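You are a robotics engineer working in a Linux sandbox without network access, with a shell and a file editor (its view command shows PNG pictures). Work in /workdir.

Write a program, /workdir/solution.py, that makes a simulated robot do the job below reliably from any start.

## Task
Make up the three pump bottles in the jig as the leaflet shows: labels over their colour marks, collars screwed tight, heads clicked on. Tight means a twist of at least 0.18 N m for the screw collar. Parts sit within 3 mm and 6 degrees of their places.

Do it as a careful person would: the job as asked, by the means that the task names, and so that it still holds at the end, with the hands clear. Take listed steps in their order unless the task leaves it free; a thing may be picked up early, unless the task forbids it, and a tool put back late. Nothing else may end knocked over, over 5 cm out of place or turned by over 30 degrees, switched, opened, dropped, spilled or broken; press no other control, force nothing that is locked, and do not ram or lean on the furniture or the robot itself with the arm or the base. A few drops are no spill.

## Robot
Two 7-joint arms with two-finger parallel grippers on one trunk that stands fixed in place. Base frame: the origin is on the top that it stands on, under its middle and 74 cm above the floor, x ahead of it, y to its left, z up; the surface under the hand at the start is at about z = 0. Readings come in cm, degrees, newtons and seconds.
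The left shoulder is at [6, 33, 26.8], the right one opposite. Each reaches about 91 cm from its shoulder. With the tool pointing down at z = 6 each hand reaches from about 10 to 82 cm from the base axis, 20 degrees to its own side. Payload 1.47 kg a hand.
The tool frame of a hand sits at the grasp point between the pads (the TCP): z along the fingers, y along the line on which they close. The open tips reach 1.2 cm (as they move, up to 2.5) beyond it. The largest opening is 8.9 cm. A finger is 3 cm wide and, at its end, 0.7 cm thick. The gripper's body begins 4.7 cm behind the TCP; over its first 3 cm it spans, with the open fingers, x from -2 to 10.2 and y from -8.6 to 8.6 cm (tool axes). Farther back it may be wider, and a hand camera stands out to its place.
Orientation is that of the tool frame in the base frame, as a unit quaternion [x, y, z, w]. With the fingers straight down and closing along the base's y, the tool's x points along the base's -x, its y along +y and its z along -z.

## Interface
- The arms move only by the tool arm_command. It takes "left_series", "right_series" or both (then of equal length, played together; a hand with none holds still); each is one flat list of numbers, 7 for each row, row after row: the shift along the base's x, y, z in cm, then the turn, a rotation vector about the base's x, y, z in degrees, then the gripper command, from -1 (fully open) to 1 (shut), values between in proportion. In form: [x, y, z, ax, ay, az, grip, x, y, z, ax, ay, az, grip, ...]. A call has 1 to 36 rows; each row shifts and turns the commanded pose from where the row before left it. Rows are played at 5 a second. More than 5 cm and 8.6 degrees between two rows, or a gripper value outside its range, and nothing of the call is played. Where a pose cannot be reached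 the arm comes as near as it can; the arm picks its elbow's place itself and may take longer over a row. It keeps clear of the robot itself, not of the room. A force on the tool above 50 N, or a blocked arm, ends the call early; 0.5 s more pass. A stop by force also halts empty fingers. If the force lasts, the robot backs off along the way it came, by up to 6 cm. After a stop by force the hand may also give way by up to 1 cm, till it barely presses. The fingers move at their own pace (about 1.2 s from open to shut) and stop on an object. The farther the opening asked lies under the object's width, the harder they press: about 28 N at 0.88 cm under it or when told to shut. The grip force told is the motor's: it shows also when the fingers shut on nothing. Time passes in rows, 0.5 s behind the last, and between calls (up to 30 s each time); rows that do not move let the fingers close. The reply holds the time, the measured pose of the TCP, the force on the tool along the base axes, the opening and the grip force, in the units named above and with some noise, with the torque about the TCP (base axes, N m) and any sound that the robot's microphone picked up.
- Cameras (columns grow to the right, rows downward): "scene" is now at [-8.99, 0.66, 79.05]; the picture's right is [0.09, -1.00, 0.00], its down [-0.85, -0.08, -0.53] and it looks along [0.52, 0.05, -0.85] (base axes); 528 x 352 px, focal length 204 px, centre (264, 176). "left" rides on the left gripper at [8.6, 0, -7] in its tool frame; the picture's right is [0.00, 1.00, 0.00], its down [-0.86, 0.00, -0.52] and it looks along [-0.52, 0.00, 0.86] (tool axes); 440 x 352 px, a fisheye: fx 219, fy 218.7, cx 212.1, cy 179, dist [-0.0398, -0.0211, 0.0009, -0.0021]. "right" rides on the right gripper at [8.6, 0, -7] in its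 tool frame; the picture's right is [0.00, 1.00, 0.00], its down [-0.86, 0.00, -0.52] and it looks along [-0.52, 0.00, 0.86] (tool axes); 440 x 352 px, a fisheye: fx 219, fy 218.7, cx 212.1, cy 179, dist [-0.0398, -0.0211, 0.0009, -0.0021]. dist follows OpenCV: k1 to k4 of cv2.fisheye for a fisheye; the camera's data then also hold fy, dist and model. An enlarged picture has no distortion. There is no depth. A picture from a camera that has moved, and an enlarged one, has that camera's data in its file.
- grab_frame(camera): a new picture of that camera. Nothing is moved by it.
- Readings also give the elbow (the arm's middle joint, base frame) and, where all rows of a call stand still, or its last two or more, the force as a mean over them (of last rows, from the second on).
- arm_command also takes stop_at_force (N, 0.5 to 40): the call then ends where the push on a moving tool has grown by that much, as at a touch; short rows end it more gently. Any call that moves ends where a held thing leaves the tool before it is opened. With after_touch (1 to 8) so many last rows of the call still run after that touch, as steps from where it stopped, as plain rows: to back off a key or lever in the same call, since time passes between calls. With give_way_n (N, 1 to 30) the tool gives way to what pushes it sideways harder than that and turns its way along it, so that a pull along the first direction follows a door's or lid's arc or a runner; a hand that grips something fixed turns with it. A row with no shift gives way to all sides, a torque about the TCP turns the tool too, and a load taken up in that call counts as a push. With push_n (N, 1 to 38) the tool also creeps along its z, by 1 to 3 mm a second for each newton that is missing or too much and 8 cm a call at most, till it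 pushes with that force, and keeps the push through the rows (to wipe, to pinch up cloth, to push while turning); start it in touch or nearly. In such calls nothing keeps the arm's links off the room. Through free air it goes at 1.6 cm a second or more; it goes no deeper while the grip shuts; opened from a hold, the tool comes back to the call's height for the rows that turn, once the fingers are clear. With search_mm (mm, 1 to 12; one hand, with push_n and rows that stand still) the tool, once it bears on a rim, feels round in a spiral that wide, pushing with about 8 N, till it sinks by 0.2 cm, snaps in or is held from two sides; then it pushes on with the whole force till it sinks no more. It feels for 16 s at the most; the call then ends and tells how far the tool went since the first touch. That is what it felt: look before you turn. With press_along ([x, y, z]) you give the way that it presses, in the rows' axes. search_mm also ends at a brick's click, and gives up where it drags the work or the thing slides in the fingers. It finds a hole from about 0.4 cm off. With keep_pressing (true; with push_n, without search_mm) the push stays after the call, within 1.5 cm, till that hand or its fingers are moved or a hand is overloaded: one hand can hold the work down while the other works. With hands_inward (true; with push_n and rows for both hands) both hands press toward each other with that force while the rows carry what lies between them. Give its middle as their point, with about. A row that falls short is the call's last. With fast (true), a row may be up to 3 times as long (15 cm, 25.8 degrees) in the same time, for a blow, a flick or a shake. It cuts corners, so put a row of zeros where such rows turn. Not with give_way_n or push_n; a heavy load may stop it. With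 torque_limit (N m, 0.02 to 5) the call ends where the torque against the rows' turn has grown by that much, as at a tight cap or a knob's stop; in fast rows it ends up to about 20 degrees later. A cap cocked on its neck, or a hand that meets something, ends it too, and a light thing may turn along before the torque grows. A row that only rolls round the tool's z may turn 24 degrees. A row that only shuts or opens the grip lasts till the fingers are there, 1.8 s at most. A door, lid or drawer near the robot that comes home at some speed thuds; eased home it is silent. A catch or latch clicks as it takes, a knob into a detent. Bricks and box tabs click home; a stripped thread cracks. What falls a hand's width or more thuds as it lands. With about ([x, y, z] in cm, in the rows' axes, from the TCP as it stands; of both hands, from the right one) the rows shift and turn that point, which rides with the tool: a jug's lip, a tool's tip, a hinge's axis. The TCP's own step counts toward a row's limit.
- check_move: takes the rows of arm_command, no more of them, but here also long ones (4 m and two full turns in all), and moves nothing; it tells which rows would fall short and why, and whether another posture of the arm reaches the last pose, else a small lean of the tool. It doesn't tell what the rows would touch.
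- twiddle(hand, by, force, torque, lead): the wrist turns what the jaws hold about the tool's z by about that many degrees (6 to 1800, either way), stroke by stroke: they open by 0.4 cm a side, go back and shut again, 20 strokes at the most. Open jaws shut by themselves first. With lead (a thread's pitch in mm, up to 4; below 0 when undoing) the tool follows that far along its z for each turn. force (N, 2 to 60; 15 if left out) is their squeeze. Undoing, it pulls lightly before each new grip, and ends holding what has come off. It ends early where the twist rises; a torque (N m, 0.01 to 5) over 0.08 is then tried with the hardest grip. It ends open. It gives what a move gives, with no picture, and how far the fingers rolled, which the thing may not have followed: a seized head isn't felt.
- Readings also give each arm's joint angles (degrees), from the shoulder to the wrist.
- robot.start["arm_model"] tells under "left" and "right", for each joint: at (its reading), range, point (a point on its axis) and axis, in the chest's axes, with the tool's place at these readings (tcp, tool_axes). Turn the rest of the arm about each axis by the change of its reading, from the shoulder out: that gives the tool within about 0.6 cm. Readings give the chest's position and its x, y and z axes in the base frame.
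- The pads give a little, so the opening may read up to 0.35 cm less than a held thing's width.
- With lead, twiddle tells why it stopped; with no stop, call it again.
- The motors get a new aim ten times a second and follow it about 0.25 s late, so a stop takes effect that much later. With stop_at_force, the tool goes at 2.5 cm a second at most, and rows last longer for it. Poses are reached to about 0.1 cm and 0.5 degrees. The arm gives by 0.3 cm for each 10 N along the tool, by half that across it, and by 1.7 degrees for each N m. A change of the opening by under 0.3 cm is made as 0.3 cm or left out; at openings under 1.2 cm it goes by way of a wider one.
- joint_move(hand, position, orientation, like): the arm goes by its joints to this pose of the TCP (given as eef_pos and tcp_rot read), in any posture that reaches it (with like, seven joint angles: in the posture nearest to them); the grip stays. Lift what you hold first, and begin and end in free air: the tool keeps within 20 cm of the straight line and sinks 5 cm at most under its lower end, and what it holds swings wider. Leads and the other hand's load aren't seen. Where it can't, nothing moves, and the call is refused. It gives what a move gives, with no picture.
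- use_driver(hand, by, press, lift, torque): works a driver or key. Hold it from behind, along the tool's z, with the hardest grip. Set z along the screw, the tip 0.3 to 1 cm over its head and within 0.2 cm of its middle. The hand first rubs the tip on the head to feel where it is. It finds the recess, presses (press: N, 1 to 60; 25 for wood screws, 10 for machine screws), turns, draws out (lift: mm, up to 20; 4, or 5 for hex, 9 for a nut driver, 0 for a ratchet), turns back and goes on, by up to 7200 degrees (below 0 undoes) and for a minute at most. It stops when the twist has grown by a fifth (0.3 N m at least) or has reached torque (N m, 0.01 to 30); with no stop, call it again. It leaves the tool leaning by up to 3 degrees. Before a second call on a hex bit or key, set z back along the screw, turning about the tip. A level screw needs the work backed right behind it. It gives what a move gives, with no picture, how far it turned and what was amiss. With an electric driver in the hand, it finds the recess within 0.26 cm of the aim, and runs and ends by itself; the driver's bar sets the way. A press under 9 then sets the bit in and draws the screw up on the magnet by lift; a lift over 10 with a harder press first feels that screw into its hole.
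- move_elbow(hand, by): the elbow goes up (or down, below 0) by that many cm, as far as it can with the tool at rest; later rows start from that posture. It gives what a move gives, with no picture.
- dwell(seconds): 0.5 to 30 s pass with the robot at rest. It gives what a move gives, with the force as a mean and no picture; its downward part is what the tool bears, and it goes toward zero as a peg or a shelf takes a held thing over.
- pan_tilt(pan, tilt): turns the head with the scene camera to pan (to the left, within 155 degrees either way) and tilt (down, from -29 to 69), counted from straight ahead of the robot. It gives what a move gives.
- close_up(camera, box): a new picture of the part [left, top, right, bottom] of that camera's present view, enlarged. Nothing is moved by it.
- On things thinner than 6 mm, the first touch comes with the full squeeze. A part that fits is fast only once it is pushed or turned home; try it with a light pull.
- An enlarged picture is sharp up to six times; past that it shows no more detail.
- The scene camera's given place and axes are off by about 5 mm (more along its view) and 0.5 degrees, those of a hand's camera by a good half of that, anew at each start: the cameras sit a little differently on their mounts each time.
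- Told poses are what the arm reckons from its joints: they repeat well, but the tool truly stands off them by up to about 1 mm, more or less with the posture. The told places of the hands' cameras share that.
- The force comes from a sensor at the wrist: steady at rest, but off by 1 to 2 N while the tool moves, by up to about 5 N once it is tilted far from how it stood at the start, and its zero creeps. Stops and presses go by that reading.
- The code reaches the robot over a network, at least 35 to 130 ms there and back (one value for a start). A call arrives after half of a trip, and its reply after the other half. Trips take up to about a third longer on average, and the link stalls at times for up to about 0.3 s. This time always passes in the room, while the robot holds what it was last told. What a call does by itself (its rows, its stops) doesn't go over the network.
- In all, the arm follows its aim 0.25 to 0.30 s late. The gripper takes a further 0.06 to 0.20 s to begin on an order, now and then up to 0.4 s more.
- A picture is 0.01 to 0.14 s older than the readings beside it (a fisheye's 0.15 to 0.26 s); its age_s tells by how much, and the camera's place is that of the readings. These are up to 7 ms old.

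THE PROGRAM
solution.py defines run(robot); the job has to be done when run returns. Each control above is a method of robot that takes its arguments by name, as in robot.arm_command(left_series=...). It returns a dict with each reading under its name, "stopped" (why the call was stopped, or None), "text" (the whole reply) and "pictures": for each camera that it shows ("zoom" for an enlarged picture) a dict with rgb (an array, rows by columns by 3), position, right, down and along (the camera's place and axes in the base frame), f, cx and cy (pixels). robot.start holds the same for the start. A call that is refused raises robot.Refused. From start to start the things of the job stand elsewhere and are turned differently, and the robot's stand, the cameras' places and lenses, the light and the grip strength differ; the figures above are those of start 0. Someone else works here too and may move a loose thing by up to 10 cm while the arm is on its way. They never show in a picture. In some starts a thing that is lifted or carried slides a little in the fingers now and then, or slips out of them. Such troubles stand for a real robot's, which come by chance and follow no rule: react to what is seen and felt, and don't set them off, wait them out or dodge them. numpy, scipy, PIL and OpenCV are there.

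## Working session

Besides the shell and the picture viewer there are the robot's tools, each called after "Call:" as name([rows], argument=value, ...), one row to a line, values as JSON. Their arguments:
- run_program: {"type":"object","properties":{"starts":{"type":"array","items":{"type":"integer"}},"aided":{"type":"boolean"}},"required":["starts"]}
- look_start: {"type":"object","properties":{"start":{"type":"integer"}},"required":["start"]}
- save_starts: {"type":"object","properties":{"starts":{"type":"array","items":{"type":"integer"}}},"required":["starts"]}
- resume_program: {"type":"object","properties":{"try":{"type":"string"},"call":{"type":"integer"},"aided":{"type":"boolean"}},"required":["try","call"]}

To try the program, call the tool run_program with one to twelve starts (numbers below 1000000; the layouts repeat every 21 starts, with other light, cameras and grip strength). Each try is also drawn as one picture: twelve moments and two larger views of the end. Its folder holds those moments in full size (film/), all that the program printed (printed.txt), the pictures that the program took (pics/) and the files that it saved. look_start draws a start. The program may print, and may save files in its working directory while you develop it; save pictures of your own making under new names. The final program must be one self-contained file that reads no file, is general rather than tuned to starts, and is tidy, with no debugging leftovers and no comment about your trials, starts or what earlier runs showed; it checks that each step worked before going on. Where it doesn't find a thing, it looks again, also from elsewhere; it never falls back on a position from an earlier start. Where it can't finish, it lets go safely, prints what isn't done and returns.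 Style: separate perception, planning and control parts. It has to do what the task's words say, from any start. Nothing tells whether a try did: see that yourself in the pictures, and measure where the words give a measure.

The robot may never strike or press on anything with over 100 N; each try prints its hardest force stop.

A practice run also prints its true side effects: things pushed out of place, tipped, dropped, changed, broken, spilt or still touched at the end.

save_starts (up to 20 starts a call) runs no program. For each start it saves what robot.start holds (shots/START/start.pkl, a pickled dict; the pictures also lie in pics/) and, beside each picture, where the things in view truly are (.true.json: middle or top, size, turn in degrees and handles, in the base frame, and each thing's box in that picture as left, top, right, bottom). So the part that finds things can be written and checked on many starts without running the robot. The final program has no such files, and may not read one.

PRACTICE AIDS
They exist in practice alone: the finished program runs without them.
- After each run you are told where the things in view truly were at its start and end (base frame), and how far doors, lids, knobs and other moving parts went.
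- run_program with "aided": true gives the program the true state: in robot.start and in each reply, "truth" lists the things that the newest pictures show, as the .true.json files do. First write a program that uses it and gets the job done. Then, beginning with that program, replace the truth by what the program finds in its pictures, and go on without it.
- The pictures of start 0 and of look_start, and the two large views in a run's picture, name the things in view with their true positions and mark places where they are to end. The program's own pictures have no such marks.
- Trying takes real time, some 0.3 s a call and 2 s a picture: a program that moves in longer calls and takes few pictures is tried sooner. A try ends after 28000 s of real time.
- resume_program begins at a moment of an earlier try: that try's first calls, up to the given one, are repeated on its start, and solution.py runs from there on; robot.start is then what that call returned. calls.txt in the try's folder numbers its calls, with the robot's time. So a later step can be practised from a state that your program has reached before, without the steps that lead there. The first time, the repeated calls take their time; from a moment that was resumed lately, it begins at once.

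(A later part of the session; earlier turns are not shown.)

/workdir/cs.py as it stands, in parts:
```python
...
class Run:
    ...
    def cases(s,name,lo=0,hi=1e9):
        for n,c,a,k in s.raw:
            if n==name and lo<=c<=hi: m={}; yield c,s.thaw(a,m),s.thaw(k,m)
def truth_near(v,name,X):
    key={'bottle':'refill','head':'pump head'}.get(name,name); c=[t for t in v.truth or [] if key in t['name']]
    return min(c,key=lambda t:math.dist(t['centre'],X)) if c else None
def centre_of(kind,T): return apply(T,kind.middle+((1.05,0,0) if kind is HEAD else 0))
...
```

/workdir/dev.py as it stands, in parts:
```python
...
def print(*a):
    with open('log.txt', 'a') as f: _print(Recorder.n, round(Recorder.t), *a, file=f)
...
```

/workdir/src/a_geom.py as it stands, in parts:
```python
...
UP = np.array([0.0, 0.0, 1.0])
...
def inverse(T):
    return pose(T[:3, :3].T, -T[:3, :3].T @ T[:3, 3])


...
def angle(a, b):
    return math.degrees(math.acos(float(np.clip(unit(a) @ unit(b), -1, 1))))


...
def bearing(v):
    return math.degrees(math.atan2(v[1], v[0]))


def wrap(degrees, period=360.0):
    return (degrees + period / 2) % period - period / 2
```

Call:
run_program(starts=[23,24,25,26,29,34,39,40,20,22,9,33], aided=true)

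```text
start 23: the program ran to its end; ended at 1347 s after 862 calls; force stops 0; side effects: pump head0 is still touched; picture: runs/017_start23/film.png
truly, at the start (base frame, cm): pink refill bottle middle [26.7, 29.5, 2.8], turned 3.0 degrees; pump insert middle [46.0, 17.5, 7.7], turned -90.0 degrees; green refill bottle middle [37.9, 6.9, 6.3], turned 75.0 degrees; pump insert middle [46.0, 11.5, 7.7], turned -90.0 degrees; blue refill bottle middle [49.3, -46.7, 6.3], turned 162.0 degrees; pump insert middle [46.0, 5.5, 7.7], turned -90.0 degrees; screw collar middle [49.5, -15.7, 1.8], turned -145.0 degrees; pump head middle [25.4, -16.2, 2.2], turned 129.0 degrees; screw collar middle [38.0, -38.1, 1.8], turned 165.0 degrees; pump head middle [48.4, -25.9, 2.2], turned -49.0 degrees; screw collar middle [24.7, -40.6, 1.8], turned -175.0 degrees; pump head middle [25.8, -50.7, 2.2], turned 43.0 degrees; bottle jig middle [39.0, -15.5, 3.1], turned -90.0 degrees; pump kit board middle [37.0, -15.5, 5.2], turned -90.0 degrees; pump bottle leaflet middle [64.0, -15.5, 13.3], turned -90.0 degrees
truly, at the end (base frame, cm): pink refill bottle middle [39.1, -7.1, 7.7], turned -90.0 degrees; pump insert middle [39.0, -7.0, 10.5], turned -117.0 degrees; green refill bottle middle [39.0, -15.5, 7.7], turned -90.0 degrees; pump insert middle [39.0, -15.5, 10.5], turned -115.0 degrees; blue refill bottle middle [39.0, -24.0, 7.7], turned -90.0 degrees; pump insert middle [39.0, -24.0, 10.5], turned -114.0 degrees; screw collar middle [39.1, -7.1, 12.7], turned 39.0 degrees; pump head middle [47.0, 8.3, 18.2], turned -90.0 degrees; screw collar middle [39.0, -15.5, 12.7], turned -4.0 degrees; pump head middle [48.4, -25.9, 2.2], turned -49.0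 degrees; screw collar middle [39.0, -24.0, 12.7], turned 68.0 degrees; pump head middle [25.8, -50.7, 2.2], turned 43.0 degrees; bottle jig middle [39.0, -15.5, 3.1], turned -90.0 degrees; pump kit board middle [37.0, -15.5, 5.2], turned -90.0 degrees; pump bottle leaflet middle [64.0, -15.5, 13.3], turned -90.0 degrees

start 24: the program ran to its end; ended at 1934 s after 1245 calls; force stops 0; side effects: none; picture: runs/017_start24/film.png
truly, at the start (base frame, cm): pink refill bottle middle [21.4, 21.5, 6.3], turned -141.0 degrees; pump insert middle [41.0, 32.5, 7.7], turned -90.0 degrees; green refill bottle middle [24.0, 45.4, 2.8], turned -178.0 degrees; pump insert middle [41.0, 26.5, 7.7], turned -90.0 degrees; blue refill bottle middle [25.3, 1.1, 6.3], turned -65.0 degrees; pump insert middle [41.0, 20.5, 7.7], turned -90.0 degrees; screw collar middle [41.5, -31.7, 1.8], turned 143.0 degrees; pump head middle [17.2, 7.6, 2.2], turned -46.0 degrees; screw collar middle [44.4, 0.0, 1.8], turned 52.0 degrees; pump head middle [21.7, -7.3, 2.2], turned 141.0 degrees; screw collar middle [33.4, -38.3, 1.5], turned 96.0 degrees; pump head middle [32.2, -29.7, 2.2], turned -154.0 degrees; bottle jig middle [34.0, -0.5, 3.1], turned -90.0 degrees; pump bottle leaflet middle [59.0, -2.9, 13.3], turned -88.0 degrees; pump kit board middle [32.0, -0.5, 5.2], turned -90.0 degrees
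truly, at the end (base frame, cm): pink refill bottle middle [34.0, 8.0, 7.7], turned -92.0 degrees; pump insert middle [34.0, 8.0, 10.5], turned -116.0 degrees; green refill bottle middle [34.0, -0.5, 7.7], turned -90.0 degrees; pump insert middle [34.0, -0.5, 10.5], turned -72.0 degrees; blue refill bottle middle [34.0, -9.0, 7.7], turned -89.0 degrees; pump insert middle [34.0, -9.1, 10.5], turned -139.0 degrees; screw collar middle [34.0, -9.0, 12.7], turned 9.0 degrees; pump head middle [18.7, -2.7, 1.9], turned 0.0 degrees; screw collar middle [34.0, 8.0, 12.7], turned -136.0 degrees; pump head middle [21.7, -7.3, 2.2], turned 141.0 degrees; screw collar middle [34.0, -0.5, 12.7], turned 73.0 degrees; pump head middle [32.2, -29.7, 2.2], turned -154.0 degrees; bottle jig middle [34.0, -0.5, 3.1], turned -90.0 degrees

start 25: the program ran to its end; ended at 1143 s after 644 calls; force stops 0; side effects: pump head0 is still touched; picture: runs/017_start25/film.png
truly, at the start (base frame, cm): pink refill bottle middle [34.0, 12.3, 6.3], turned -150.0 degrees; pump insert middle [46.0, 27.5, 7.7], turned -90.0 degrees; green refill bottle middle [49.6, 39.0, 2.2], turned -20.0 degrees; pump insert middle [46.0, 21.5, 7.7], turned -90.0 degrees; blue refill bottle middle [45.5, -37.8, 6.3], turned 79.0 degrees; pump insert middle [46.0, 15.5, 7.7], turned -90.0 degrees; screw collar middle [35.9, -43.5, 1.5], turned -79.0 degrees; pump head middle [15.7, -4.9, 1.3], turned 47.0 degrees; screw collar middle [26.4, -14.5, 1.8], turned 55.0 degrees; pump head middle [24.4, -36.4, 2.2], turned -10.0 degrees; screw collar middle [52.9, -30.4, 1.5], turned -73.0 degrees; pump head middle [37.9, -31.3, 2.2], turned -139.0 degrees; pump bottle leaflet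 middle [64.2, -5.2, 13.3], turned -91.0 degrees; bottle jig middle [39.0, -5.5, 3.1], turned -90.0 degrees; pump kit board middle [37.0, -5.5, 5.2], turned -90.0 degrees
truly, at the end (base frame, cm): pink refill bottle middle [39.0, 3.0, 7.7], turned -89.0 degrees; pump insert middle [39.0, 3.0, 10.5], turned -120.0 degrees; green refill bottle middle [39.0, -5.5, 7.7], turned -89.0 degrees; pump insert middle [39.0, -5.5, 10.5], turned -122.0 degrees; blue refill bottle middle [39.0, -14.0, 7.7], turned -89.0 degrees; pump insert middle [39.0, -14.0, 10.5], turned -123.0 degrees; screw collar middle [39.0, -14.0, 12.7], turned 142.0 degrees; pump head middle [47.0, 24.6, 18.5], turned -88.0 degrees; screw collar middle [39.0, -5.5, 12.7], turned -127.0 degrees; pump head middle [24.4, -36.4, 2.2], turned -10.0 degrees; screw collar middle [39.0, 3.0, 12.7], turned 140.0 degrees; pump head middle [37.9, -31.3, 2.2], turned -139.0 degrees; bottle jig middle [39.0, -5.5, 3.1], turned -90.0 degrees; pump kit board middle [37.0, -5.5, 5.2], turned -90.0 degrees; pump bottle leaflet middle [64.2, -5.2, 13.3], turned -91.0 degrees

start 26: the program ran to its end; ended at 1597 s after 960 calls; force stops 0; side effects: pump head1 is still touched; picture: runs/017_start26/film.png
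truly, at the start (base frame, cm): pink refill bottle middle [22.0, -9.7, 6.3], turned -7.0 degrees; pump insert middle [41.0, 12.5, 7.7], turned -90.0 degrees; green refill bottle middle [43.7, 24.1, 2.2], turned 24.0 degrees; pump insert middle [41.0, 6.5, 7.7], turned -90.0 degrees; blue refill bottle middle [45.0, -39.5, 6.3], turned -50.0 degrees; pump insert middle [41.0, 0.5, 7.7], turned -90.0 degrees; screw collar middle [43.3, -18.3, 1.8], turned 172.0 degrees; pump head middle [46.1, -24.6, 2.2], turned 166.0 degrees; screw collar middle [38.5, -39.5, 1.8], turned -10.0 degrees; pump head middle [39.0, -52.0, 2.2], turned 7.0 degrees; screw collar middle [16.0, -41.5, 1.5], turned -143.0 degrees; pump head middle [18.6, -56.1, 2.2], turned 55.0 degrees; bottle jig middle [34.0, -20.5, 3.1], turned -90.0 degrees; pump kit board middle [32.0, -20.5, 5.2], turned -90.0 degrees; pump bottle leaflet middle [59.5, -21.5, 13.3], turned -89.0 degrees
truly, at the end (base frame, cm): pink refill bottle middle [34.0, -12.0, 7.7], turned -90.0 degrees; pump insert middle [34.0, -12.0, 10.5], turned -128.0 degrees; green refill bottle middle [34.0, -20.5, 7.7], turned -91.0 degrees; pump insert middle [34.0, -20.5, 10.5], turned -120.0 degrees; blue refill bottle middle [34.0, -28.9, 7.7], turned -90.0 degrees; pump insert middle [34.0, -29.0, 10.5], turned -120.0 degrees; screw collar middle [34.0, -12.0, 12.7], turned -7.0 degrees; pump head middle [33.0, -12.0, 16.7], turned -90.0 degrees; screw collar middle [34.0, -20.5, 12.7], turned -175.0 degrees; pump head middle [41.9, 3.5, 18.5], turned -96.0 degrees; screw collar middle [34.0, -28.9, 12.7], turned -48.0 degrees; pump head middle [33.0, -28.9, 16.7], turned -92.0 degrees; bottle jig middle [34.0, -20.5, 3.1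], turned -90.0 degrees; pump kit board middle [32.0, -20.5, 5.2], turned -90.0 degrees; pump bottle leaflet middle [59.5, -21.5, 13.3], turned -89.0 degrees

start 29: the program ran to its end; ended at 1233 s after 695 calls; force stops 0; side effects: pump head2 is still touched; picture: runs/017_start29/film.png
truly, at the start (base frame, cm): pink refill bottle middle [27.2, -0.7, 6.3], turned 20.0 degrees; pump insert middle [46.0, 17.5, 7.7], turned -90.0 degrees; green refill bottle middle [28.5, -11.2, 6.3], turned 83.0 degrees; pump insert middle [46.0, 11.5, 7.7], turned -90.0 degrees; blue refill bottle middle [47.8, -19.3, 6.3], turned -149.0 degrees; pump insert middle [46.0, 5.5, 7.7], turned -90.0 degrees; screw collar middle [47.4, -45.1, 1.8], turned 53.0 degrees; pump head middle [44.8, -37.9, 2.2], turned -125.0 degrees; screw collar middle [23.2, -41.0, 1.8], turned 59.0 degrees; pump head middle [41.0, -53.9, 1.3], turned -95.0 degrees; screw collar middle [29.7, -43.8, 1.8], turned -55.0 degrees; pump head middle [15.4, -27.1, 1.3], turned 95.0 degrees; pump bottle leaflet middle [64.1, -12.8, 13.3], turned -91.0 degrees; bottle jig middle [39.0, -15.5, 3.1], turned -90.0 degrees; pump kit board middle [37.0, -15.5, 5.2], turned -90.0 degrees
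truly, at the end (base frame, cm): pink refill bottle middle [39.0, -7.0, 7.7], turned -90.0 degrees; pump insert middle [39.0, -7.0, 10.5], turned -124.0 degrees; green refill bottle middle [39.0, -15.5, 7.7], turned -90.0 degrees; pump insert middle [38.9, -15.5, 10.5], turned -121.0 degrees; blue refill bottle middle [39.0, -24.0, 7.7], turned -89.0 degrees; pump insert middle [39.0, -24.0, 10.5], turned -106.0 degrees; screw collar middle [39.0, -7.0, 12.7], turned -84.0 degrees; pump head middle [44.8, -37.9, 2.2], turned -125.0 degrees; screw collar middle [39.0, -24.0, 12.7], turned -139.0 degrees; pump head middle [41.0, -53.9, 1.3], turned -95.0 degrees; screw collar middle [39.0, -15.5, 12.7], turned 136.0 degrees; pump head middle [46.9, 8.5, 18.5], turned -88.0 degrees; bottle jig middle [39.0, -15.5, 3.1], turned -90.0 degrees; pump kit board middle [37.0, -15.5, 5.2], turned -90.0 degrees; pump bottle leaflet middle [64.1, -12.8, 13.3], turned -91.0 degrees

start 34: the program ran to its end; ended at 1271 s after 736 calls; force stops 0; side effects: pump head0 is still touched; picture: runs/017_start34/film.png
truly, at the start (base frame, cm): pink refill bottle middle [59.2, 23.4, 2.2], turned -120.0 degrees; pump insert middle [46.0, 27.5, 7.7], turned -90.0 degrees; green refill bottle middle [23.6, 23.6, 6.3], turned -37.0 degrees; pump insert middle [46.0, 21.5, 7.7], turned -90.0 degrees; blue refill bottle middle [49.9, -10.6, 6.3], turned -32.0 degrees; pump insert middle [46.0, 15.5, 7.7], turned -90.0 degrees; screw collar middle [49.1, 1.9, 1.8], turned -30.0 degrees; pump head middle [32.9, -47.2, 1.3], turned 160.0 degrees; screw collar middle [49.1, -17.7, 1.8], turned -14.0 degrees; pump head middle [45.0, -35.0, 2.2], turned -148.0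 degrees; screw collar middle [25.8, -5.5, 1.8], turned -2.0 degrees; pump head middle [26.2, -34.9, 2.2], turned -103.0 degrees; bottle jig middle [39.0, -5.5, 3.1], turned -90.0 degrees; pump bottle leaflet middle [64.0, -5.5, 13.3], turned -90.0 degrees; pump kit board middle [37.0, -5.5, 5.2], turned -90.0 degrees
truly, at the end (base frame, cm): pink refill bottle middle [39.0, 3.0, 7.7], turned -88.0 degrees; pump insert middle [38.9, 3.0, 10.5], turned -124.0 degrees; green refill bottle middle [39.0, -5.5, 7.7], turned -90.0 degrees; pump insert middle [39.0, -5.6, 10.5], turned -132.0 degrees; blue refill bottle middle [39.0, -14.0, 7.7], turned -90.0 degrees; pump insert middle [39.0, -14.0, 10.5], turned -128.0 degrees; screw collar middle [39.0, -5.5, 12.7], turned 87.0 degrees; pump head middle [47.1, 18.6, 22.9], turned -88.0 degrees; screw collar middle [39.0, -14.0, 12.7], turned 161.0 degrees; pump head middle [45.0, -35.0, 2.2], turned -148.0 degrees; screw collar middle [39.0, 3.0, 12.7], turned 179.0 degrees; pump head middle [26.2, -34.9, 2.2], turned -103.0 degrees; bottle jig middle [39.0, -5.5, 3.1], turned -90.0 degrees; pump bottle leaflet middle [64.0, -5.5, 13.3], turned -90.0 degrees; pump kit board middle [37.0, -5.5, 5.2], turned -90.0 degrees

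start 39: the program ran to its end; ended at 1576 s after 941 calls; force stops 0; side effects: none; picture: runs/017_start39/film.png
truly, at the start (base frame, cm): pink refill bottle middle [24.2, 3.2, 6.3], turned -56.0 degrees; pump insert middle [46.0, 37.5, 7.7], turned -90.0 degrees; green refill bottle middle [37.7, 38.8, 6.3], turned 74.0 degrees; pump insert middle [46.0, 31.5, 7.7], turned -90.0 degrees; blue refill bottle middle [43.8, -24.0, 6.3], turned 104.0 degrees; pump insert middle [46.0, 25.5, 7.7], turned -90.0 degrees; screw collar middle [50.8, 15.3, 1.8], turned 100.0 degrees; pump head middle [29.7, -20.8, 2.2], turned -4.0 degrees; screw collar middle [35.0, -30.9, 1.8], turned 113.0 degrees; pump head middle [46.5, -33.6, 1.0], turned 23.0 degrees; screw collar middle [29.5, -11.1, 1.8], turned 106.0 degrees; pump head middle [50.0, -10.7, 2.2], turned 32.0 degrees; bottle jig middle [39.0, 4.5, 3.1], turned -90.0 degrees; pump kit board middle [37.0, 4.5, 5.2], turned -90.0 degrees; pump bottle leaflet middle [64.4, 1.1, 13.3], turned -89.0 degrees
truly, at the end (base frame, cm): pink refill bottle middle [39.0, 13.0, 7.7], turned -88.0 degrees; pump insert middle [39.1, 13.0, 10.5], turned -122.0 degrees; green refill bottle middle [39.0, 4.5, 7.7], turned -90.0 degrees; pump insert middle [39.0, 4.5, 10.5], turned -129.0 degrees; blue refill bottle middle [39.0, -4.0, 7.7], turned -92.0 degrees; pump insert middle [39.1, -4.0, 10.5], turned -137.0 degrees; screw collar middle [39.0, 13.0, 12.7], turned -105.0 degrees; pump head middle [29.7, -20.8, 2.2], turned -4.0 degrees; screw collar middle [39.0, -4.0, 12.7], turned -64.0 degrees; pump head middle [31.8, 30.5, 1.8], turned -146.0 degrees; screw collar middle [39.0, 4.5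, 12.7], turned -63.0 degrees; pump head middle [50.0, -10.7, 2.2], turned 32.0 degrees; bottle jig middle [39.0, 4.5, 3.1], turned -90.0 degrees; pump kit board middle [37.0, 4.5, 5.2], turned -90.0 degrees

start 40: the program ran to its end; ended at 1109 s after 602 calls; force stops 0; side effects: pump head2 is still touched; picture: runs/017_start40/film.png
truly, at the start (base frame, cm): pink refill bottle middle [25.3, 15.0, 6.3], turned -64.0 degrees; pump insert middle [46.0, 27.5, 7.7], turned -90.0 degrees; green refill bottle middle [60.1, 23.2, 2.2], turned 122.0 degrees; pump insert middle [46.0, 21.5, 7.7], turned -90.0 degrees; blue refill bottle middle [45.2, -38.0, 6.3], turned -87.0 degrees; pump insert middle [46.0, 15.5, 7.7], turned -90.0 degrees; screw collar middle [25.4, 6.1, 1.8], turned 40.0 degrees; pump head middle [31.5, -39.7, 2.2], turned -67.0 degrees; screw collar middle [42.5, -32.5, 1.8], turned -88.0 degrees; pump head middle [47.5, -25.4, 2.2], turned -177.0 degrees; screw collar middle [48.1, -12.2, 1.8], turned 56.0 degrees; pump head middle [15.7, -5.1, 1.3], turned 131.0 degrees; bottle jig middle [39.0, -5.5, 3.1], turned -90.0 degrees; pump bottle leaflet middle [63.8, -6.3, 13.3], turned -90.0 degrees; pump kit board middle [37.0, -5.5, 5.2], turned -90.0 degrees
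truly, at the end (base frame, cm): pink refill bottle middle [39.0, 3.0, 7.7], turned -89.0 degrees; pump insert middle [39.0, 3.0, 10.5], turned -123.0 degrees; green refill bottle middle [39.0, -5.5, 7.7], turned -88.0 degrees; pump insert middle [39.0, -5.5, 10.5], turned -118.0 degrees; blue refill bottle middle [38.9, -14.0, 7.7], turned -91.0 degrees; pump insert middle [38.9, -14.1, 10.5], turned -136.0 degrees; screw collar middle [39.0, 3.0, 12.7], turned 179.0 degrees; pump head middle [31.5, -39.7, 2.2], turned -67.0 degrees; screw collar middle [38.9, -14.0, 12.7], turned 96.0 degrees; pump head middle [47.5, -25.4, 2.2], turned -177.0 degrees; screw collar middle [39.0, -5.5, 12.7], turned -122.0 degrees; pump head middle [47.1, 24.4, 19.7], turned -91.0 degrees; pump kit board middle [37.0, -5.5, 5.2], turned -90.0 degrees; bottle jig middle [39.0, -5.5, 3.1], turned -90.0 degrees; pump bottle leaflet middle [63.8, -6.3, 13.3], turned -90.0 degrees

start 20: the program ran to its end; ended at 1582 s after 965 calls; force stops 0; side effects: none; picture: runs/017_start20/film.png
truly, at the start (base frame, cm): pink refill bottle middle [15.0, 5.8, 2.2], turned -65.0 degrees; pump insert middle [46.0, 37.5, 7.7], turned -90.0 degrees; green refill bottle middle [24.2, 32.8, 6.3], turned 47.0 degrees; pump insert middle [46.0, 31.5, 7.7], turned -90.0 degrees; blue refill bottle middle [49.8, 8.0, 6.3], turned 140.0 degrees; pump insert middle [46.0, 25.5, 7.7], turned -90.0 degrees; screw collar middle [48.3, -23.3, 1.8], turned 175.0 degrees; pump head middle [29.4, 8.7, 2.2], turned -147.0 degrees; screw collar middle [48.3, -13.2, 1.8], turned -85.0 degrees; pump head middle [43.5, -17.3, 2.2], turned -168.0 degrees; screw collar middle [49.3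, -28.0, 1.8], turned 3.0 degrees; pump head middle [30.6, -29.7, 2.2], turned -161.0 degrees; bottle jig middle [39.0, 4.5, 3.1], turned -90.0 degrees; pump kit board middle [37.0, 4.5, 5.2], turned -90.0 degrees; pump bottle leaflet middle [64.7, 5.7, 13.3], turned -89.0 degrees
truly, at the end (base frame, cm): pink refill bottle middle [39.1, 13.0, 7.7], turned -90.0 degrees; pump insert middle [39.1, 13.0, 10.5], turned -119.0 degrees; green refill bottle middle [39.1, 4.4, 7.7], turned -90.0 degrees; pump insert middle [39.0, 4.4, 10.5], turned -126.0 degrees; blue refill bottle middle [39.1, -4.1, 7.7], turned -90.0 degrees; pump insert middle [39.0, -4.0, 10.5], turned -123.0 degrees; screw collar middle [39.1, 13.0, 12.7], turned 44.0 degrees; pump head middle [38.0, 12.9, 16.7], turned -89.0 degrees; screw collar middle [39.1, 4.4, 12.7], turned 101.0 degrees; pump head middle [38.0, -4.0, 16.8], turned -91.0 degrees; screw collar middle [39.1, -4.1, 12.7], turned -129.0 degrees; pump head middle [38.0, 4.4, 16.8], turned -90.0 degrees

start 22: the program ran to its end; ended at 1249 s after 742 calls; force stops 0; side effects: none; picture: runs/017_start22/film.png
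truly, at the start (base frame, cm): pink refill bottle middle [26.8, 7.2, 6.3], turned -46.0 degrees; pump insert middle [46.0, 17.5, 7.7], turned -90.0 degrees; green refill bottle middle [24.8, -2.3, 6.3], turned 141.0 degrees; pump insert middle [46.0, 11.5, 7.7], turned -90.0 degrees; blue refill bottle middle [42.6, -35.5, 6.3], turned 158.0 degrees; pump insert middle [46.0, 5.5, 7.7], turned -90.0 degrees; screw collar middle [21.5, -37.3, 1.6], turned 151.0 degrees; pump head middle [20.7, -54.0, 1.3], turned -154.0 degrees; screw collar middle [46.2, -49.2, 1.8], turned -42.0 degrees; pump head middle [32.8, -39.0, 2.2], turned 117.0 degrees; screw collar middle [36.1, -53.6, 1.4], turned 162.0 degrees; pump head middle [49.5, -29.9, 2.2], turned 70.0 degrees; bottle jig middle [39.0, -15.5, 3.1], turned -90.0 degrees; pump kit board middle [37.0, -15.5, 5.2], turned -90.0 degrees; pump bottle leaflet middle [64.6, -12.7, 13.3], turned -90.0 degrees
truly, at the end (base frame, cm): pink refill bottle middle [39.0, -7.0, 7.7], turned -90.0 degrees; pump insert middle [39.0, -7.0, 10.5], turned -123.0 degrees; green refill bottle middle [39.1, -15.4, 7.7], turned -90.0 degrees; pump insert middle [39.1, -15.4, 10.5], turned -129.0 degrees; blue refill bottle middle [39.0, -24.0, 7.7], turned -90.0 degrees; pump insert middle [39.1, -24.0, 10.5], turned -120.0 degrees; screw collar middle [39.1, -15.4, 12.7], turned -33.0 degrees; pump head middle [38.0, -15.4, 16.7], turned -90.0 degrees; screw collar middle [39.0, -7.0, 12.7], turned 152.0 degrees; pump head middle [38.0, -24.0, 16.8], turned -90.0 degrees; screw collar middle [39.0, -24.0, 12.7], turned 2.0 degrees; pump head middle [38.0, -7.0, 16.8], turned -90.0 degrees; bottle jig middle [39.0, -15.5, 3.1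], turned -90.0 degrees; pump kit board middle [37.0, -15.5, 5.2], turned -90.0 degrees

start 9: the program ran to its end; ended at 1347 s after 816 calls; force stops 0; side effects: none; picture: runs/017_start9/film.png
truly, at the start (base frame, cm): pink refill bottle middle [38.8, 21.7, 6.3], turned 89.0 degrees; pump insert middle [46.0, 27.5, 7.7], turned -90.0 degrees; green refill bottle middle [37.6, 14.0, 6.3], turned 86.0 degrees; pump insert middle [46.0, 21.5, 7.7], turned -90.0 degrees; blue refill bottle middle [39.3, -30.6, 6.3], turned 67.0 degrees; pump insert middle [46.0, 15.5, 7.7], turned -90.0 degrees; screw collar middle [26.5, -41.1, 1.8], turned 90.0 degrees; pump head middle [24.4, -15.9, 2.2], turned 67.0 degrees; screw collar middle [41.1, -41.9, 1.8], turned -152.0 degrees; pump head middle [47.4, -36.6, 2.2], turned -4.0 degrees; screw collar middle [30.5, -18.8, 1.8], turned -30.0 degrees; pump head middle [27.7, -33.0, 2.2], turned 105.0 degrees; bottle jig middle [39.0, -5.5, 3.1], turned -90.0 degrees; pump kit board middle [37.0, -5.5, 5.2], turned -90.0 degrees; pump bottle leaflet middle [64.6, -4.5, 13.3], turned -90.0 degrees
truly, at the end (base frame, cm): pink refill bottle middle [39.0, 2.9, 7.7], turned -90.0 degrees; pump insert middle [39.0, 2.9, 10.5], turned -115.0 degrees; green refill bottle middle [39.1, -5.6, 7.7], turned -90.0 degrees; pump insert middle [39.0, -5.6, 10.5], turned -133.0 degrees; blue refill bottle middle [39.0, -14.0, 7.7], turned -90.0 degrees; pump insert middle [39.0, -14.0, 10.5], turned -129.0 degrees; screw collar middle [39.1, -5.6, 12.7], turned -74.0 degrees; pump head middle [38.0, -5.6, 16.7], turned -90.0 degrees; screw collar middle [39.0, -14.0, 12.7], turned 92.0 degrees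; pump head middle [18.5, -1.4, 1.0], turned -162.0 degrees; screw collar middle [39.0, 2.9, 12.7], turned 161.0 degrees; pump head middle [38.0, -14.0, 16.7], turned -89.0 degrees

start 33: the program ran to its end; ended at 1334 s after 795 calls; force stops 0; side effects: none; picture: runs/017_start33/film.png
truly, at the start (base frame, cm): pink refill bottle middle [31.5, 31.0, 6.3], turned -117.0 degrees; pump insert middle [46.0, 27.5, 7.7], turned -90.0 degrees; green refill bottle middle [39.8, 40.4, 2.2], turned 5.0 degrees; pump insert middle [46.0, 21.5, 7.7], turned -90.0 degrees; blue refill bottle middle [40.3, -29.1, 6.3], turned 108.0 degrees; pump insert middle [46.0, 15.5, 7.7], turned -90.0 degrees; screw collar middle [22.3, -13.3, 1.8], turned 28.0 degrees; pump head middle [20.9, -25.7, 1.3], turned 171.0 degrees; screw collar middle [25.3, -5.1, 1.8], turned -107.0 degrees; pump head middle [49.1, -41.2, 2.2], turned 94.0 degrees; screw collar middle [52.8, -30.8, 1.5], turned 45.0 degrees; pump head middle [32.8, -35.4, 2.2], turned -142.0 degrees; bottle jig middle [39.0, -5.5, 3.1], turned -90.0 degrees; pump bottle leaflet middle [63.8, -3.3, 13.3], turned -89.0 degrees; pump kit board middle [37.0, -5.5, 5.2], turned -90.0 degrees
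truly, at the end (base frame, cm): pink refill bottle middle [39.1, 3.0, 7.7], turned -90.0 degrees; pump insert middle [39.1, 3.0, 10.5], turned -121.0 degrees; green refill bottle middle [39.0, -5.6, 7.7], turned -90.0 degrees; pump insert middle [39.1, -5.6, 10.5], turned -128.0 degrees; blue refill bottle middle [39.0, -14.0, 7.7], turned -90.0 degrees; pump insert middle [39.1, -14.0, 10.5], turned -117.0 degrees; screw collar middle [39.0, -14.0, 12.7], turned -137.0 degrees; pump head middle [38.0, -14.0, 16.7], turned -90.0 degrees; screw collar middle [39.0, -5.6, 12.7], turned 45.0 degrees; pump head middle [38.0, 3.0, 16.7], turned -89.0 degrees; screw collar middle [39.1, 3.0, 12.7], turned -111.0 degrees; pump head middle [38.0, -5.6, 16.7], turned -90.0 degrees
```

```bash
cd /workdir; for s in 23 24 25 26 29 34 39 40 20 22 9 33; do echo "== $s"; grep -E "Setback|Giving|Not done|All three|does not sit|Trying|REFUSED|Traceback|Error|thud|left the" runs/017_start$s/log.txt | cut -c1-130 | awk '{k=$0; sub(/^[0-9]+ [0-9]+ +/,"",k); if(k==p){n++}else{if(n)print "   (x" n+1 ")"; n=0; print}; p=k} END{if(n)print "   (x" n+1 ")"}'; done
```

```text
== 23
710 1147 Setback: the head does not go into its place.
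740 1177    ## arm_command None thud
765 1209 Setback: the head is not in its place.
838 1324    REFUSED joint_move it found no way there; nothing moved
838 1324 Setback: joint_move was refused: it found no way there; nothing moved.
841 1326    REFUSED joint_move it found no way there; nothing moved
841 1326 Setback: joint_move was refused: it found no way there; nothing moved.
843 1328 Setback: the head cannot be put down as it is held.
   (x7)
856 1342 Giving up: the head cannot be put down as it is held.
857 1342 Setback: the head cannot be put down as it is held.
   (x3)
862 1347 Not done: the left head, the middle head, the right head.
== 24
83 138 Setback: the green bottle is not where it was.
735 1218 Setback: the head does not go into its place.
868 1359    ## arm_command None thud
889 1386 Setback: the head is not in its place.
948 1472 Setback: the fingers have not got the head as they should.
   (x7)
1243 1930 Giving up: the fingers have not got the head as they should.
1245 1934 Not done: the left head, the middle head, the right head.
== 25
489 849 Setback: the collar is not where it was.
620 1119    REFUSED joint_move it found no way there; nothing moved
620 1119 Setback: joint_move was refused: it found no way there; nothing moved.
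623 1121    REFUSED joint_move it found no way there; nothing moved
623 1121 Setback: joint_move was refused: it found no way there; nothing moved.
625 1123 Setback: the head cannot be put down as it is held.
   (x7)
638 1137 Giving up: the head cannot be put down as it is held.
639 1137 Setback: the head cannot be put down as it is held.
   (x3)
644 1143 Not done: the left head, the middle head, the right head.
== 26
117 189 Setback: the green bottle is no longer where it was.
237 370    ## arm_command stopped in row 9 (right hand): the held thing left the tool; the commanded pose is now the measured one 
237 370 Setback: the right hand was stopped in row 9 (right hand): the held thing left the tool; the commanded pose is now the mea
709 1248 The head does not sit right.
709 1248 Setback: the head is not where it was.
746 1297    ## arm_command None thud
825 1398 Setback: the head is not in its place.
864 1471 Setback: the left arm finds no free way.
   (x2)
937 1572 Setback: the right arm has no place to wait.
   (x2)
941 1576 Setback: the head cannot be put down as it is held.
   (x7)
954 1591 Giving up: the head cannot be put down as it is held.
955 1591 Setback: the head cannot be put down as it is held.
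   (x3)
960 1597 Not done: the left head, the middle head, the right head.
== 29
435 762 Setback: the collar is not where it was.
445 778 Setback: no camera can be brought to look.
531 977 Setback: the head is no longer where it was.
610 1108 Setback: the left arm finds no free way.
671 1208    REFUSED joint_move it found no way there; nothing moved
671 1208 Setback: joint_move was refused: it found no way there; nothing moved.
674 1210    REFUSED joint_move it found no way there; nothing moved
674 1210 Setback: joint_move was refused: it found no way there; nothing moved.
676 1212 Setback: the head cannot be put down as it is held.
   (x7)
689 1226 Giving up: the head cannot be put down as it is held.
690 1226 Setback: the head cannot be put down as it is held.
   (x3)
695 1233 Not done: the left head, the middle head, the right head.
== 34
227 340    ## arm_command stopped in row 10 (left hand): the held thing left the tool; the commanded pose is now the measured one 
227 340 Setback: the left hand was stopped in row 10 (left hand): the held thing left the tool; the commanded pose is now the meas
713 1246 Setback: the right arm has no place to wait.
   (x2)
717 1251 Setback: the head cannot be put down as it is held.
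   (x7)
730 1265 Giving up: the head cannot be put down as it is held.
731 1265 Setback: the head cannot be put down as it is held.
   (x3)
736 1271 Not done: the left head, the middle head, the right head.
== 39
579 1010 Setback: the hand met something on its way to the head.
614 1064 Setback: the fingers have not got the head as they should.
652 1120 Setback: the hand met something on its way to the head.
687 1174 Setback: the fingers have not got the head as they should.
715 1220 Setback: the hand met something on its way to the head.
748 1271 Setback: the fingers have not got the head as they should.
776 1317 Setback: the hand met something on its way to the head.
   (x3)
868 1463 Setback: the fingers have not got the head as they should.
   (x2)
939 1571 Setback: the hand met something on its way to the head.
940 1572 Giving up: the hand met something on its way to the head.
941 1576 Not done: the left head, the middle head, the right head.
== 40
579 1083 Setback: the left arm has no place to wait.
   (x2)
583 1087 Setback: the head cannot be put down as it is held.
   (x7)
596 1102 Giving up: the head cannot be put down as it is held.
597 1102 Setback: the head cannot be put down as it is held.
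   (x3)
602 1108 Not done: the left head, the middle head, the right head.
== 20
125 200 Setback: the right arm has no place to wait.
   (x2)
153 246 Setback: the pink bottle is not where it was.
507 817    ## arm_command stopped in row 9 (left hand): the held thing left the tool; the commanded pose is now the measured one N
507 817 Setback: the left hand was stopped in row 9 (left hand): the held thing left the tool; the commanded pose is now the measu
850 1435 The head does not sit right.
   (x4)
965 1582 All three bottles are made up.
== 22
742 1249 All three bottles are made up.
== 9
729 1217    ## arm_command None thud
750 1242 Setback: the head is not in its place.
772 1274 Setback: the left arm has no place to wait.
   (x7)
815 1344 Giving up: the left arm has no place to wait.
816 1347 Not done: the left head, the middle head, the right head.
== 33
611 1084 Setback: the head is not where it was.
764 1287 The head does not sit right.
795 1334 All three bottles are made up.
```

```bash
cd /workdir; cat > t16.py <<'E'
# truth of held parts vs planned; prints only the notable ones
from cs import *
import collections
S=collections.defaultdict(list)
for run in sys.argv[1:]:
    R=Run(run); last=None
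    for c,(part,T,v,tool,w),k in R.cases('fit_in_hand'):
        t=truth_near(v,part.kind.name,centre_of(part.kind,T))
        if not t: continue
        e=(np.array(t['centre'])-centre_of(part.kind,T))@tool[:3,:3]; dt=t['tilt']-angle(T[:3,2],UP); dy=wrap(t['yaw']-90-bearing(T[:3,0]),part.kind.symmetry or 1)
        key=(part.name,tuple(e.round(1)))
        if np.abs(e).max()>.17 or abs(dt)>2.5:
            if key!=last: print(run[4:],c,part.name,'err',e,'tilt %.0f d %.0f'%(t['tilt'],dt),'dyaw %.0f'%dy,'w',w,v.width)
        else: S[part.kind.name].append([*e,dt])
        last=key
for k,v in S.items(): print(k,len(v),np.mean(v,0),np.std(v,0))
E
python3 t16.py $(cd runs; ls -d 017*)
```

```text
start20 99 pink bottle err [-0.19 -0.07  0.05] tilt 90 d 0 dyaw 1 w 4.4 4.4
start20 671 head err [-0.11  0.13  0.18] tilt 1 d 1 dyaw -1 w 2.6 2.57
start22 211 insert err [ 0.17 -0.02 -0.08] tilt 1 d 1 dyaw -0 w 1.36 1.36
start22 245 insert err [-0.02  0.02  0.2 ] tilt 1 d 1 dyaw 0 w 1.36 1.32
start23 808 head err [ 0.2  -0.04 -0.06] tilt 179 d -1 dyaw -180 w 1.66 1.65
start23 836 head err [-0.11 -0.01 -0.17] tilt 180 d 0 dyaw -179 w 1.66 1.65
start24 112 green bottle err [ 0.1   0.01 -0.3 ] tilt 90 d 0 dyaw -0 w 4.4 4.4
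start24 115 green bottle err [ 0.03 -0.03 -0.24] tilt 0 d -0 dyaw -0 w 4.4 4.4
start24 188 pink bottle err [ 0.15 -0.01 -0.18] tilt 0 d 0 dyaw -1 w 4.4 4.4
start24 230 blue bottle err [-0.01 -0.1   0.28] tilt 0 d -0 dyaw 0 w 4.4 4.4
start24 313 insert err [ 0.17  0.01 -0.05] tilt 0 d -0 dyaw 0 w 1.36 1.35
start25 244 insert err [-0.11  0.06  0.2 ] tilt 2 d 1 dyaw 0 w 1.36 1.37
start26 94 green bottle err [-1.17  0.    1.6 ] tilt 77 d -13 dyaw -0 w 4.4 4.39
start26 101 green bottle err [-1.11  0.03  1.62] tilt 13 d 13 dyaw 1 w 4.4 4.39
start26 275 blue bottle err [ 0.04 -0.09 -0.19] tilt 1 d 1 dyaw 0 w 4.4 4.39
start26 318 insert err [-0.19 -0.08 -0.04] tilt 1 d 1 dyaw -0 w 1.36 1.36
start26 493 collar err [ 0.03 -0.05 -0.3 ] tilt 0 d -0 dyaw 0 w 3.12 3.04
start29 93 pink bottle err [ 0.01  0.02 -0.18] tilt 0 d -0 dyaw 0 w 4.4 4.39
start33 288 insert err [ 0.23  0.03 -0.08] tilt 0 d -0 dyaw 0 w 1.36 1.37
start33 648 head err [ 0.17 -0.02 -0.13] tilt 0 d -0 dyaw 1 w 2.6 2.56
start33 722 head err [-0.05  0.07 -0.17] tilt 1 d 1 dyaw -0 w 2.6 2.56
start34 152 pink bottle err [ 0.13 -0.02  0.3 ] tilt 0 d -0 dyaw 0 w 4.4 4.4
start39 166 blue bottle err [-0.04 -0.02  0.29] tilt 0 d 0 dyaw 0 w 4.4 4.4
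start39 250 insert err [0.07 0.07 0.21] tilt 0 d -0 dyaw 0 w 1.36 1.36
start39 284 insert err [0.15 0.07 0.34] tilt 0 d -0 dyaw -0 w 1.36 1.32
start39 288 insert err [ 0.14 -0.03  0.28] tilt 0 d -0 dyaw 0 w 1.36 1.32
start40 266 insert err [ 0.18 -0.05 -0.01] tilt 1 d 1 dyaw 0 w 1.36 1.33
start9 279 insert err [-0.03 -0.04  0.17] tilt 1 d 1 dyaw 0 w 1.36 1.36
start9 476 collar err [ 0.04  0.01 -0.27] tilt 0 d -0 dyaw 0 w 3.12 3.04
bottle 89 [ 0.01 -0.01 -0.02 -0.08] [0.06 0.05 0.08 0.3 ]
insert 60 [ 0.04 -0.    0.03  0.36] [0.07 0.06 0.08 0.65]
collar 70 [ 0.03 -0.01 -0.01  0.  ] [0.06 0.05 0.06 0.46]
head 102 [ 0.04 -0.   -0.02 -0.09] [0.06 0.06 0.08 0.54]
```

```bash
cd /workdir; cat > t20.py <<'E'
# change of the true in-hand pose between consecutive looks of one hold; also the error before the grasp
from cs import *
for run in sys.argv[1:]:
    R=Run(run); last=None
    for c,(part,T,v,tool,w),k in R.cases('fit_in_hand'):
        t=truth_near(v,part.kind.name,centre_of(part.kind,T))
        if not t: continue
        e=(np.array(t['centre'])-centre_of(part.kind,T))@tool[:3,:3]; key=tuple((inverse(tool)@T)[:3].round(2).ravel())
        if last and last[0]==key and np.abs(e-last[1]).max()>.14: print(run[4:],c,part.name,last[1],'->',e)
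        last=(key,e)
E
python3 t20.py $(cd runs; ls -d 017*); sed -n '/^8[0-9] /,/^12[0-9] /p' runs/017_start26/log.txt | cut -c1-170 | head -30;  grep -E "^(2[123][0-9]) " runs/017_start26/log.txt | cut -c1-170
```

```text
81 129 locate green bottle (0.49, array([0.54, 0.44]), array([43.8 , 24.16,  2.14]), 90)
81 129 plan green bottle [45.99 19.26  2.14] 90 left cost 4.0 w 4.4 pitch 55 stage
86 142 confirm green bottle 0.46 [-0.12 -0.13 -0.01] 0.1 [45.87 19.13  2.13]
91 149 grip green bottle 4.4 4.39
94 154 in hand green bottle 0.2 [-0.52  0.    0.37] [ -0.03 -25.55  -0.13]
101 164 in hand green bottle 0.19 [-0.77 -0.02  0.07] [  0.19 -16.98  -1.65]
105 170 set down 0.403582916063268
114 182 locate green bottle (0.15, array([0.23, 0.06]), array([29.44,  5.32,  3.7 ]), 90)
117 189 locate green bottle (0.1, array([0.14, 0.06, 0.09]), array([29.28,  4.61,  3.1 ]), 90)
117 189 Setback: the green bottle is no longer where it was.
127 206 candidate green bottle 0.51 [30.66  5.32  6.26] None
218 340 locate blue bottle (0.52, array([0.48, 0.56]), array([ 44.97, -39.52,   6.25]), 0)
218 340 label blue bottle [0.08 0.5  0.5  0.14]
221 344 locate blue bottle (0.57, array([0.65, 0.48, 0.57]), array([ 44.96, -39.51,   6.22]), 0)
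221 344 label blue bottle [0.08 0.   0.5  0.14]
224 350 locate blue bottle (0.62, array([0.65, 0.62, 0.58]), array([ 44.97, -39.52,   6.2 ]), 0)
224 350 label blue bottle [0.08 0.   1.   0.14]
224 350 plan blue bottle [ 44.98 -39.53   0.83] 0 right cost 1.6 w 4.4 pitch 0 mount
229 358 confirm blue bottle 0.49 [ 0.    0.02 -0.02] 0.2 [ 44.98 -39.5    0.81]
236 368 grip blue bottle 4.4 4.39
237 370    ## arm_command stopped in row 9 (right hand): the held thing left the tool; the commanded pose is now the measured one None
237 370 Setback: the right hand was stopped in row 9 (right hand): the held thing left the tool; the commanded pose is now the measured one.
```

```bash
cd /workdir; show(){ awk -v a=$2 -v b=$3 '$1>=a && $1<=b' runs/017_start$1/log.txt | grep -v "## arm_command stopped in row.*force\|candidate\|locate" | cut -c1-150; echo; }; show 23 560 770; show 9 690 750
```

```text
562 991 fit head [0. 0.] 3 0.56 [-0.3 -0.2  0.9]
564 994 fit head [0. 0.] 8 0.48 [-0.4  0.1  1.5]
569 999 fit head [0.15 0.  ] 3 0.57 [-0.4  0.   1. ]
571 1001 fit head [0.15 0.  ] 8 0.48 [-0.6 -0.2  3.2]
578 1008 fit head [0.08 0.13] 3 0.63 [-0.2 -0.2  0.7]
580 1010 fit head [0.08 0.13] 8 0.5 [-0.2 -0.6  1.2]
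585 1015 fit head [-0.07  0.13] 3 0.53 [-0.4 -0.2  1. ]
587 1018 fit head [-0.07  0.13] 8 0.49 [-0.6 -0.6  3.4]
594 1025 fit head [-0.15  0.  ] 3 0.6 [-0.1 -0.1  0.9]
596 1027 fit head [-0.15  0.  ] 8 0.49 [-0.1 -0.7  1.8]
601 1032 fit head [-0.08 -0.13] 3 0.67 [-0.4 -0.2  1.3]
603 1035 fit head [-0.08 -0.13] 8 0.45 [-0.4 -0.1  1.5]
608 1039 fit head [ 0.08 -0.13] 3 0.68 [-0.5 -0.1  1. ]
610 1042 fit head [ 0.08 -0.13] 8 0.69 [-0.3 -0.2  1.4]
615 1047 fit head [0.3 0. ] 3 0.72 [-0.1 -0.4  0.7]
617 1049 fit head [0.3 0. ] 8 0.73 [-0.3 -0.3  1. ]
622 1054 fit head [0.26 0.15] 3 0.71 [-0.3 -0.4  0.8]
624 1057 fit head [0.26 0.15] 8 0.71 [-0.2 -0.6  1. ]
629 1062 fit head [0.15 0.26] 3 0.72 [-0.2 -0.3  1.1]
631 1064 fit head [0.15 0.26] 8 0.72 [-0.4 -0.4  0.9]
636 1069 fit head [0.  0.3] 3 0.7 [-0.2 -0.3  1.2]
638 1072 fit head [0.  0.3] 8 0.72 [-0.2 -0.2  1.3]
647 1080 fit head [-0.15  0.26] 3 0.71 [ 0.  -0.3  1.2]
649 1083 fit head [-0.15  0.26] 8 0.7 [ 0.  -0.3  0.8]
656 1090 fit head [-0.26  0.15] 3 0.73 [-0.2 -0.4  1. ]
658 1092 fit head [-0.26  0.15] 8 0.72 [ 0.  -0.5  1. ]
663 1098 fit head [-0.3  0. ] 3 0.73 [-0.2 -0.4  1. ]
665 1100 fit head [-0.3  0. ] 8 0.72 [-0.1 -0.5  0.9]
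674 1109 fit head [-0.26 -0.15] 3 0.7 [-0.3 -0.4  0.9]
676 1111 fit head [-0.26 -0.15] 8 0.7 [-0.1 -0.7  1.1]
681 1116 fit head [-0.15 -0.26] 3 0.73 [-0.2 -0.3  1. ]
683 1118 fit head [-0.15 -0.26] 8 0.72 [-0.3 -0.2  1.1]
690 1125 fit head [-0.  -0.3] 3 0.7 [-0.2 -0.4  0.9]
692 1128 fit head [-0.  -0.3] 8 0.69 [-0.4 -0.2  0.9]
699 1135 fit head [ 0.15 -0.26] 3 0.71 [-0.3 -0.5  1. ]
701 1137 fit head [ 0.15 -0.26] 8 0.71 [-0.2 -0.2  1. ]
706 1142 fit head [ 0.26 -0.15] 3 0.72 [-0.3 -0.4  1. ]
708 1145 fit head [ 0.26 -0.15] 8 0.72 [ 0.  -0.5  0.8]
710 1147 Setback: the head does not go into its place.
712 1148 in hand head 0.74 [-0.03 -0.02 -0.02] [-0.   -0.99  0.38]
715 1150 in hand head 0.74 [-0.04 -0.03 -0.01] [ 0.   -1.01  0.34]
716 1150 aim collar 0.74 [ 0.04 -0.03  0.  ] [39.03 -7.05 11.82]
721 1156 fit head [0. 0.] 3 0.55 [-0.2 -0.1  1.6]
723 1159 fit head [0. 0.] 8 0.42 [-0.2  0.   2.6]
728 1164 fit head [0.15 0.  ] 3 0.71 [ 0.  -0.4  0.8]
730 1166 fit head [0.15 0.  ] 8 0.69 [ 0.1 -0.2  0.9]
737 1173 fit head [0.08 0.13] 3 0.5 [-0.1 -0.4  1.3]
739 1176 fit head [0.08 0.13] 8 0.4 [-0.3 -0.2  1.7]
740 1177    ## arm_command None thud
746 1183 confirm head 0.04 [-0.02  0.02  0.  ] 0.0 [38.99 -7.14 15.96]
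756 1197 inspect head 0 0.1 [-0.03 -0.14  0.14] 1.8 11.5
765 1209 Setback: the head is not in its place.

692 1177 fit head [0.15 0.  ] 3 0.63 [-0.6 -0.1  0.5]
694 1180 fit head [0.15 0.  ] 8 0.44 [-0.3  0.1  1.1]
701 1187 fit head [0.08 0.13] 3 0.62 [-0.4 -0.3  1. ]
703 1189 fit head [0.08 0.13] 8 0.63 [-0.3 -0.5  0.7]
708 1194 fit head [-0.07  0.13] 3 0.65 [ 0.  -0.1  0.6]
710 1197 fit head [-0.07  0.13] 8 0.42 [-0.1 -0.6  1. ]
719 1205 fit head [-0.15  0.  ] 3 0.54 [-0.1 -0.5  0.6]
721 1208 fit head [-0.15  0.  ] 8 0.42 [ 0.  -0.2  1. ]
726 1213 fit head [-0.08 -0.13] 3 0.52 [0.  0.2 0.7]
728 1215 fit head [-0.08 -0.13] 8 0.34 [ 0.4 -0.2  1.2]
729 1217    ## arm_command None thud
735 1223 confirm head 0.03 [ 0. -0.  0.] 0.0 [38.97  2.96 15.96]
741 1230 inspect head 0 0.1 [-0.21  0.15  0.45] 2.0 17.1
750 1242 Setback: the head is not in its place.
```

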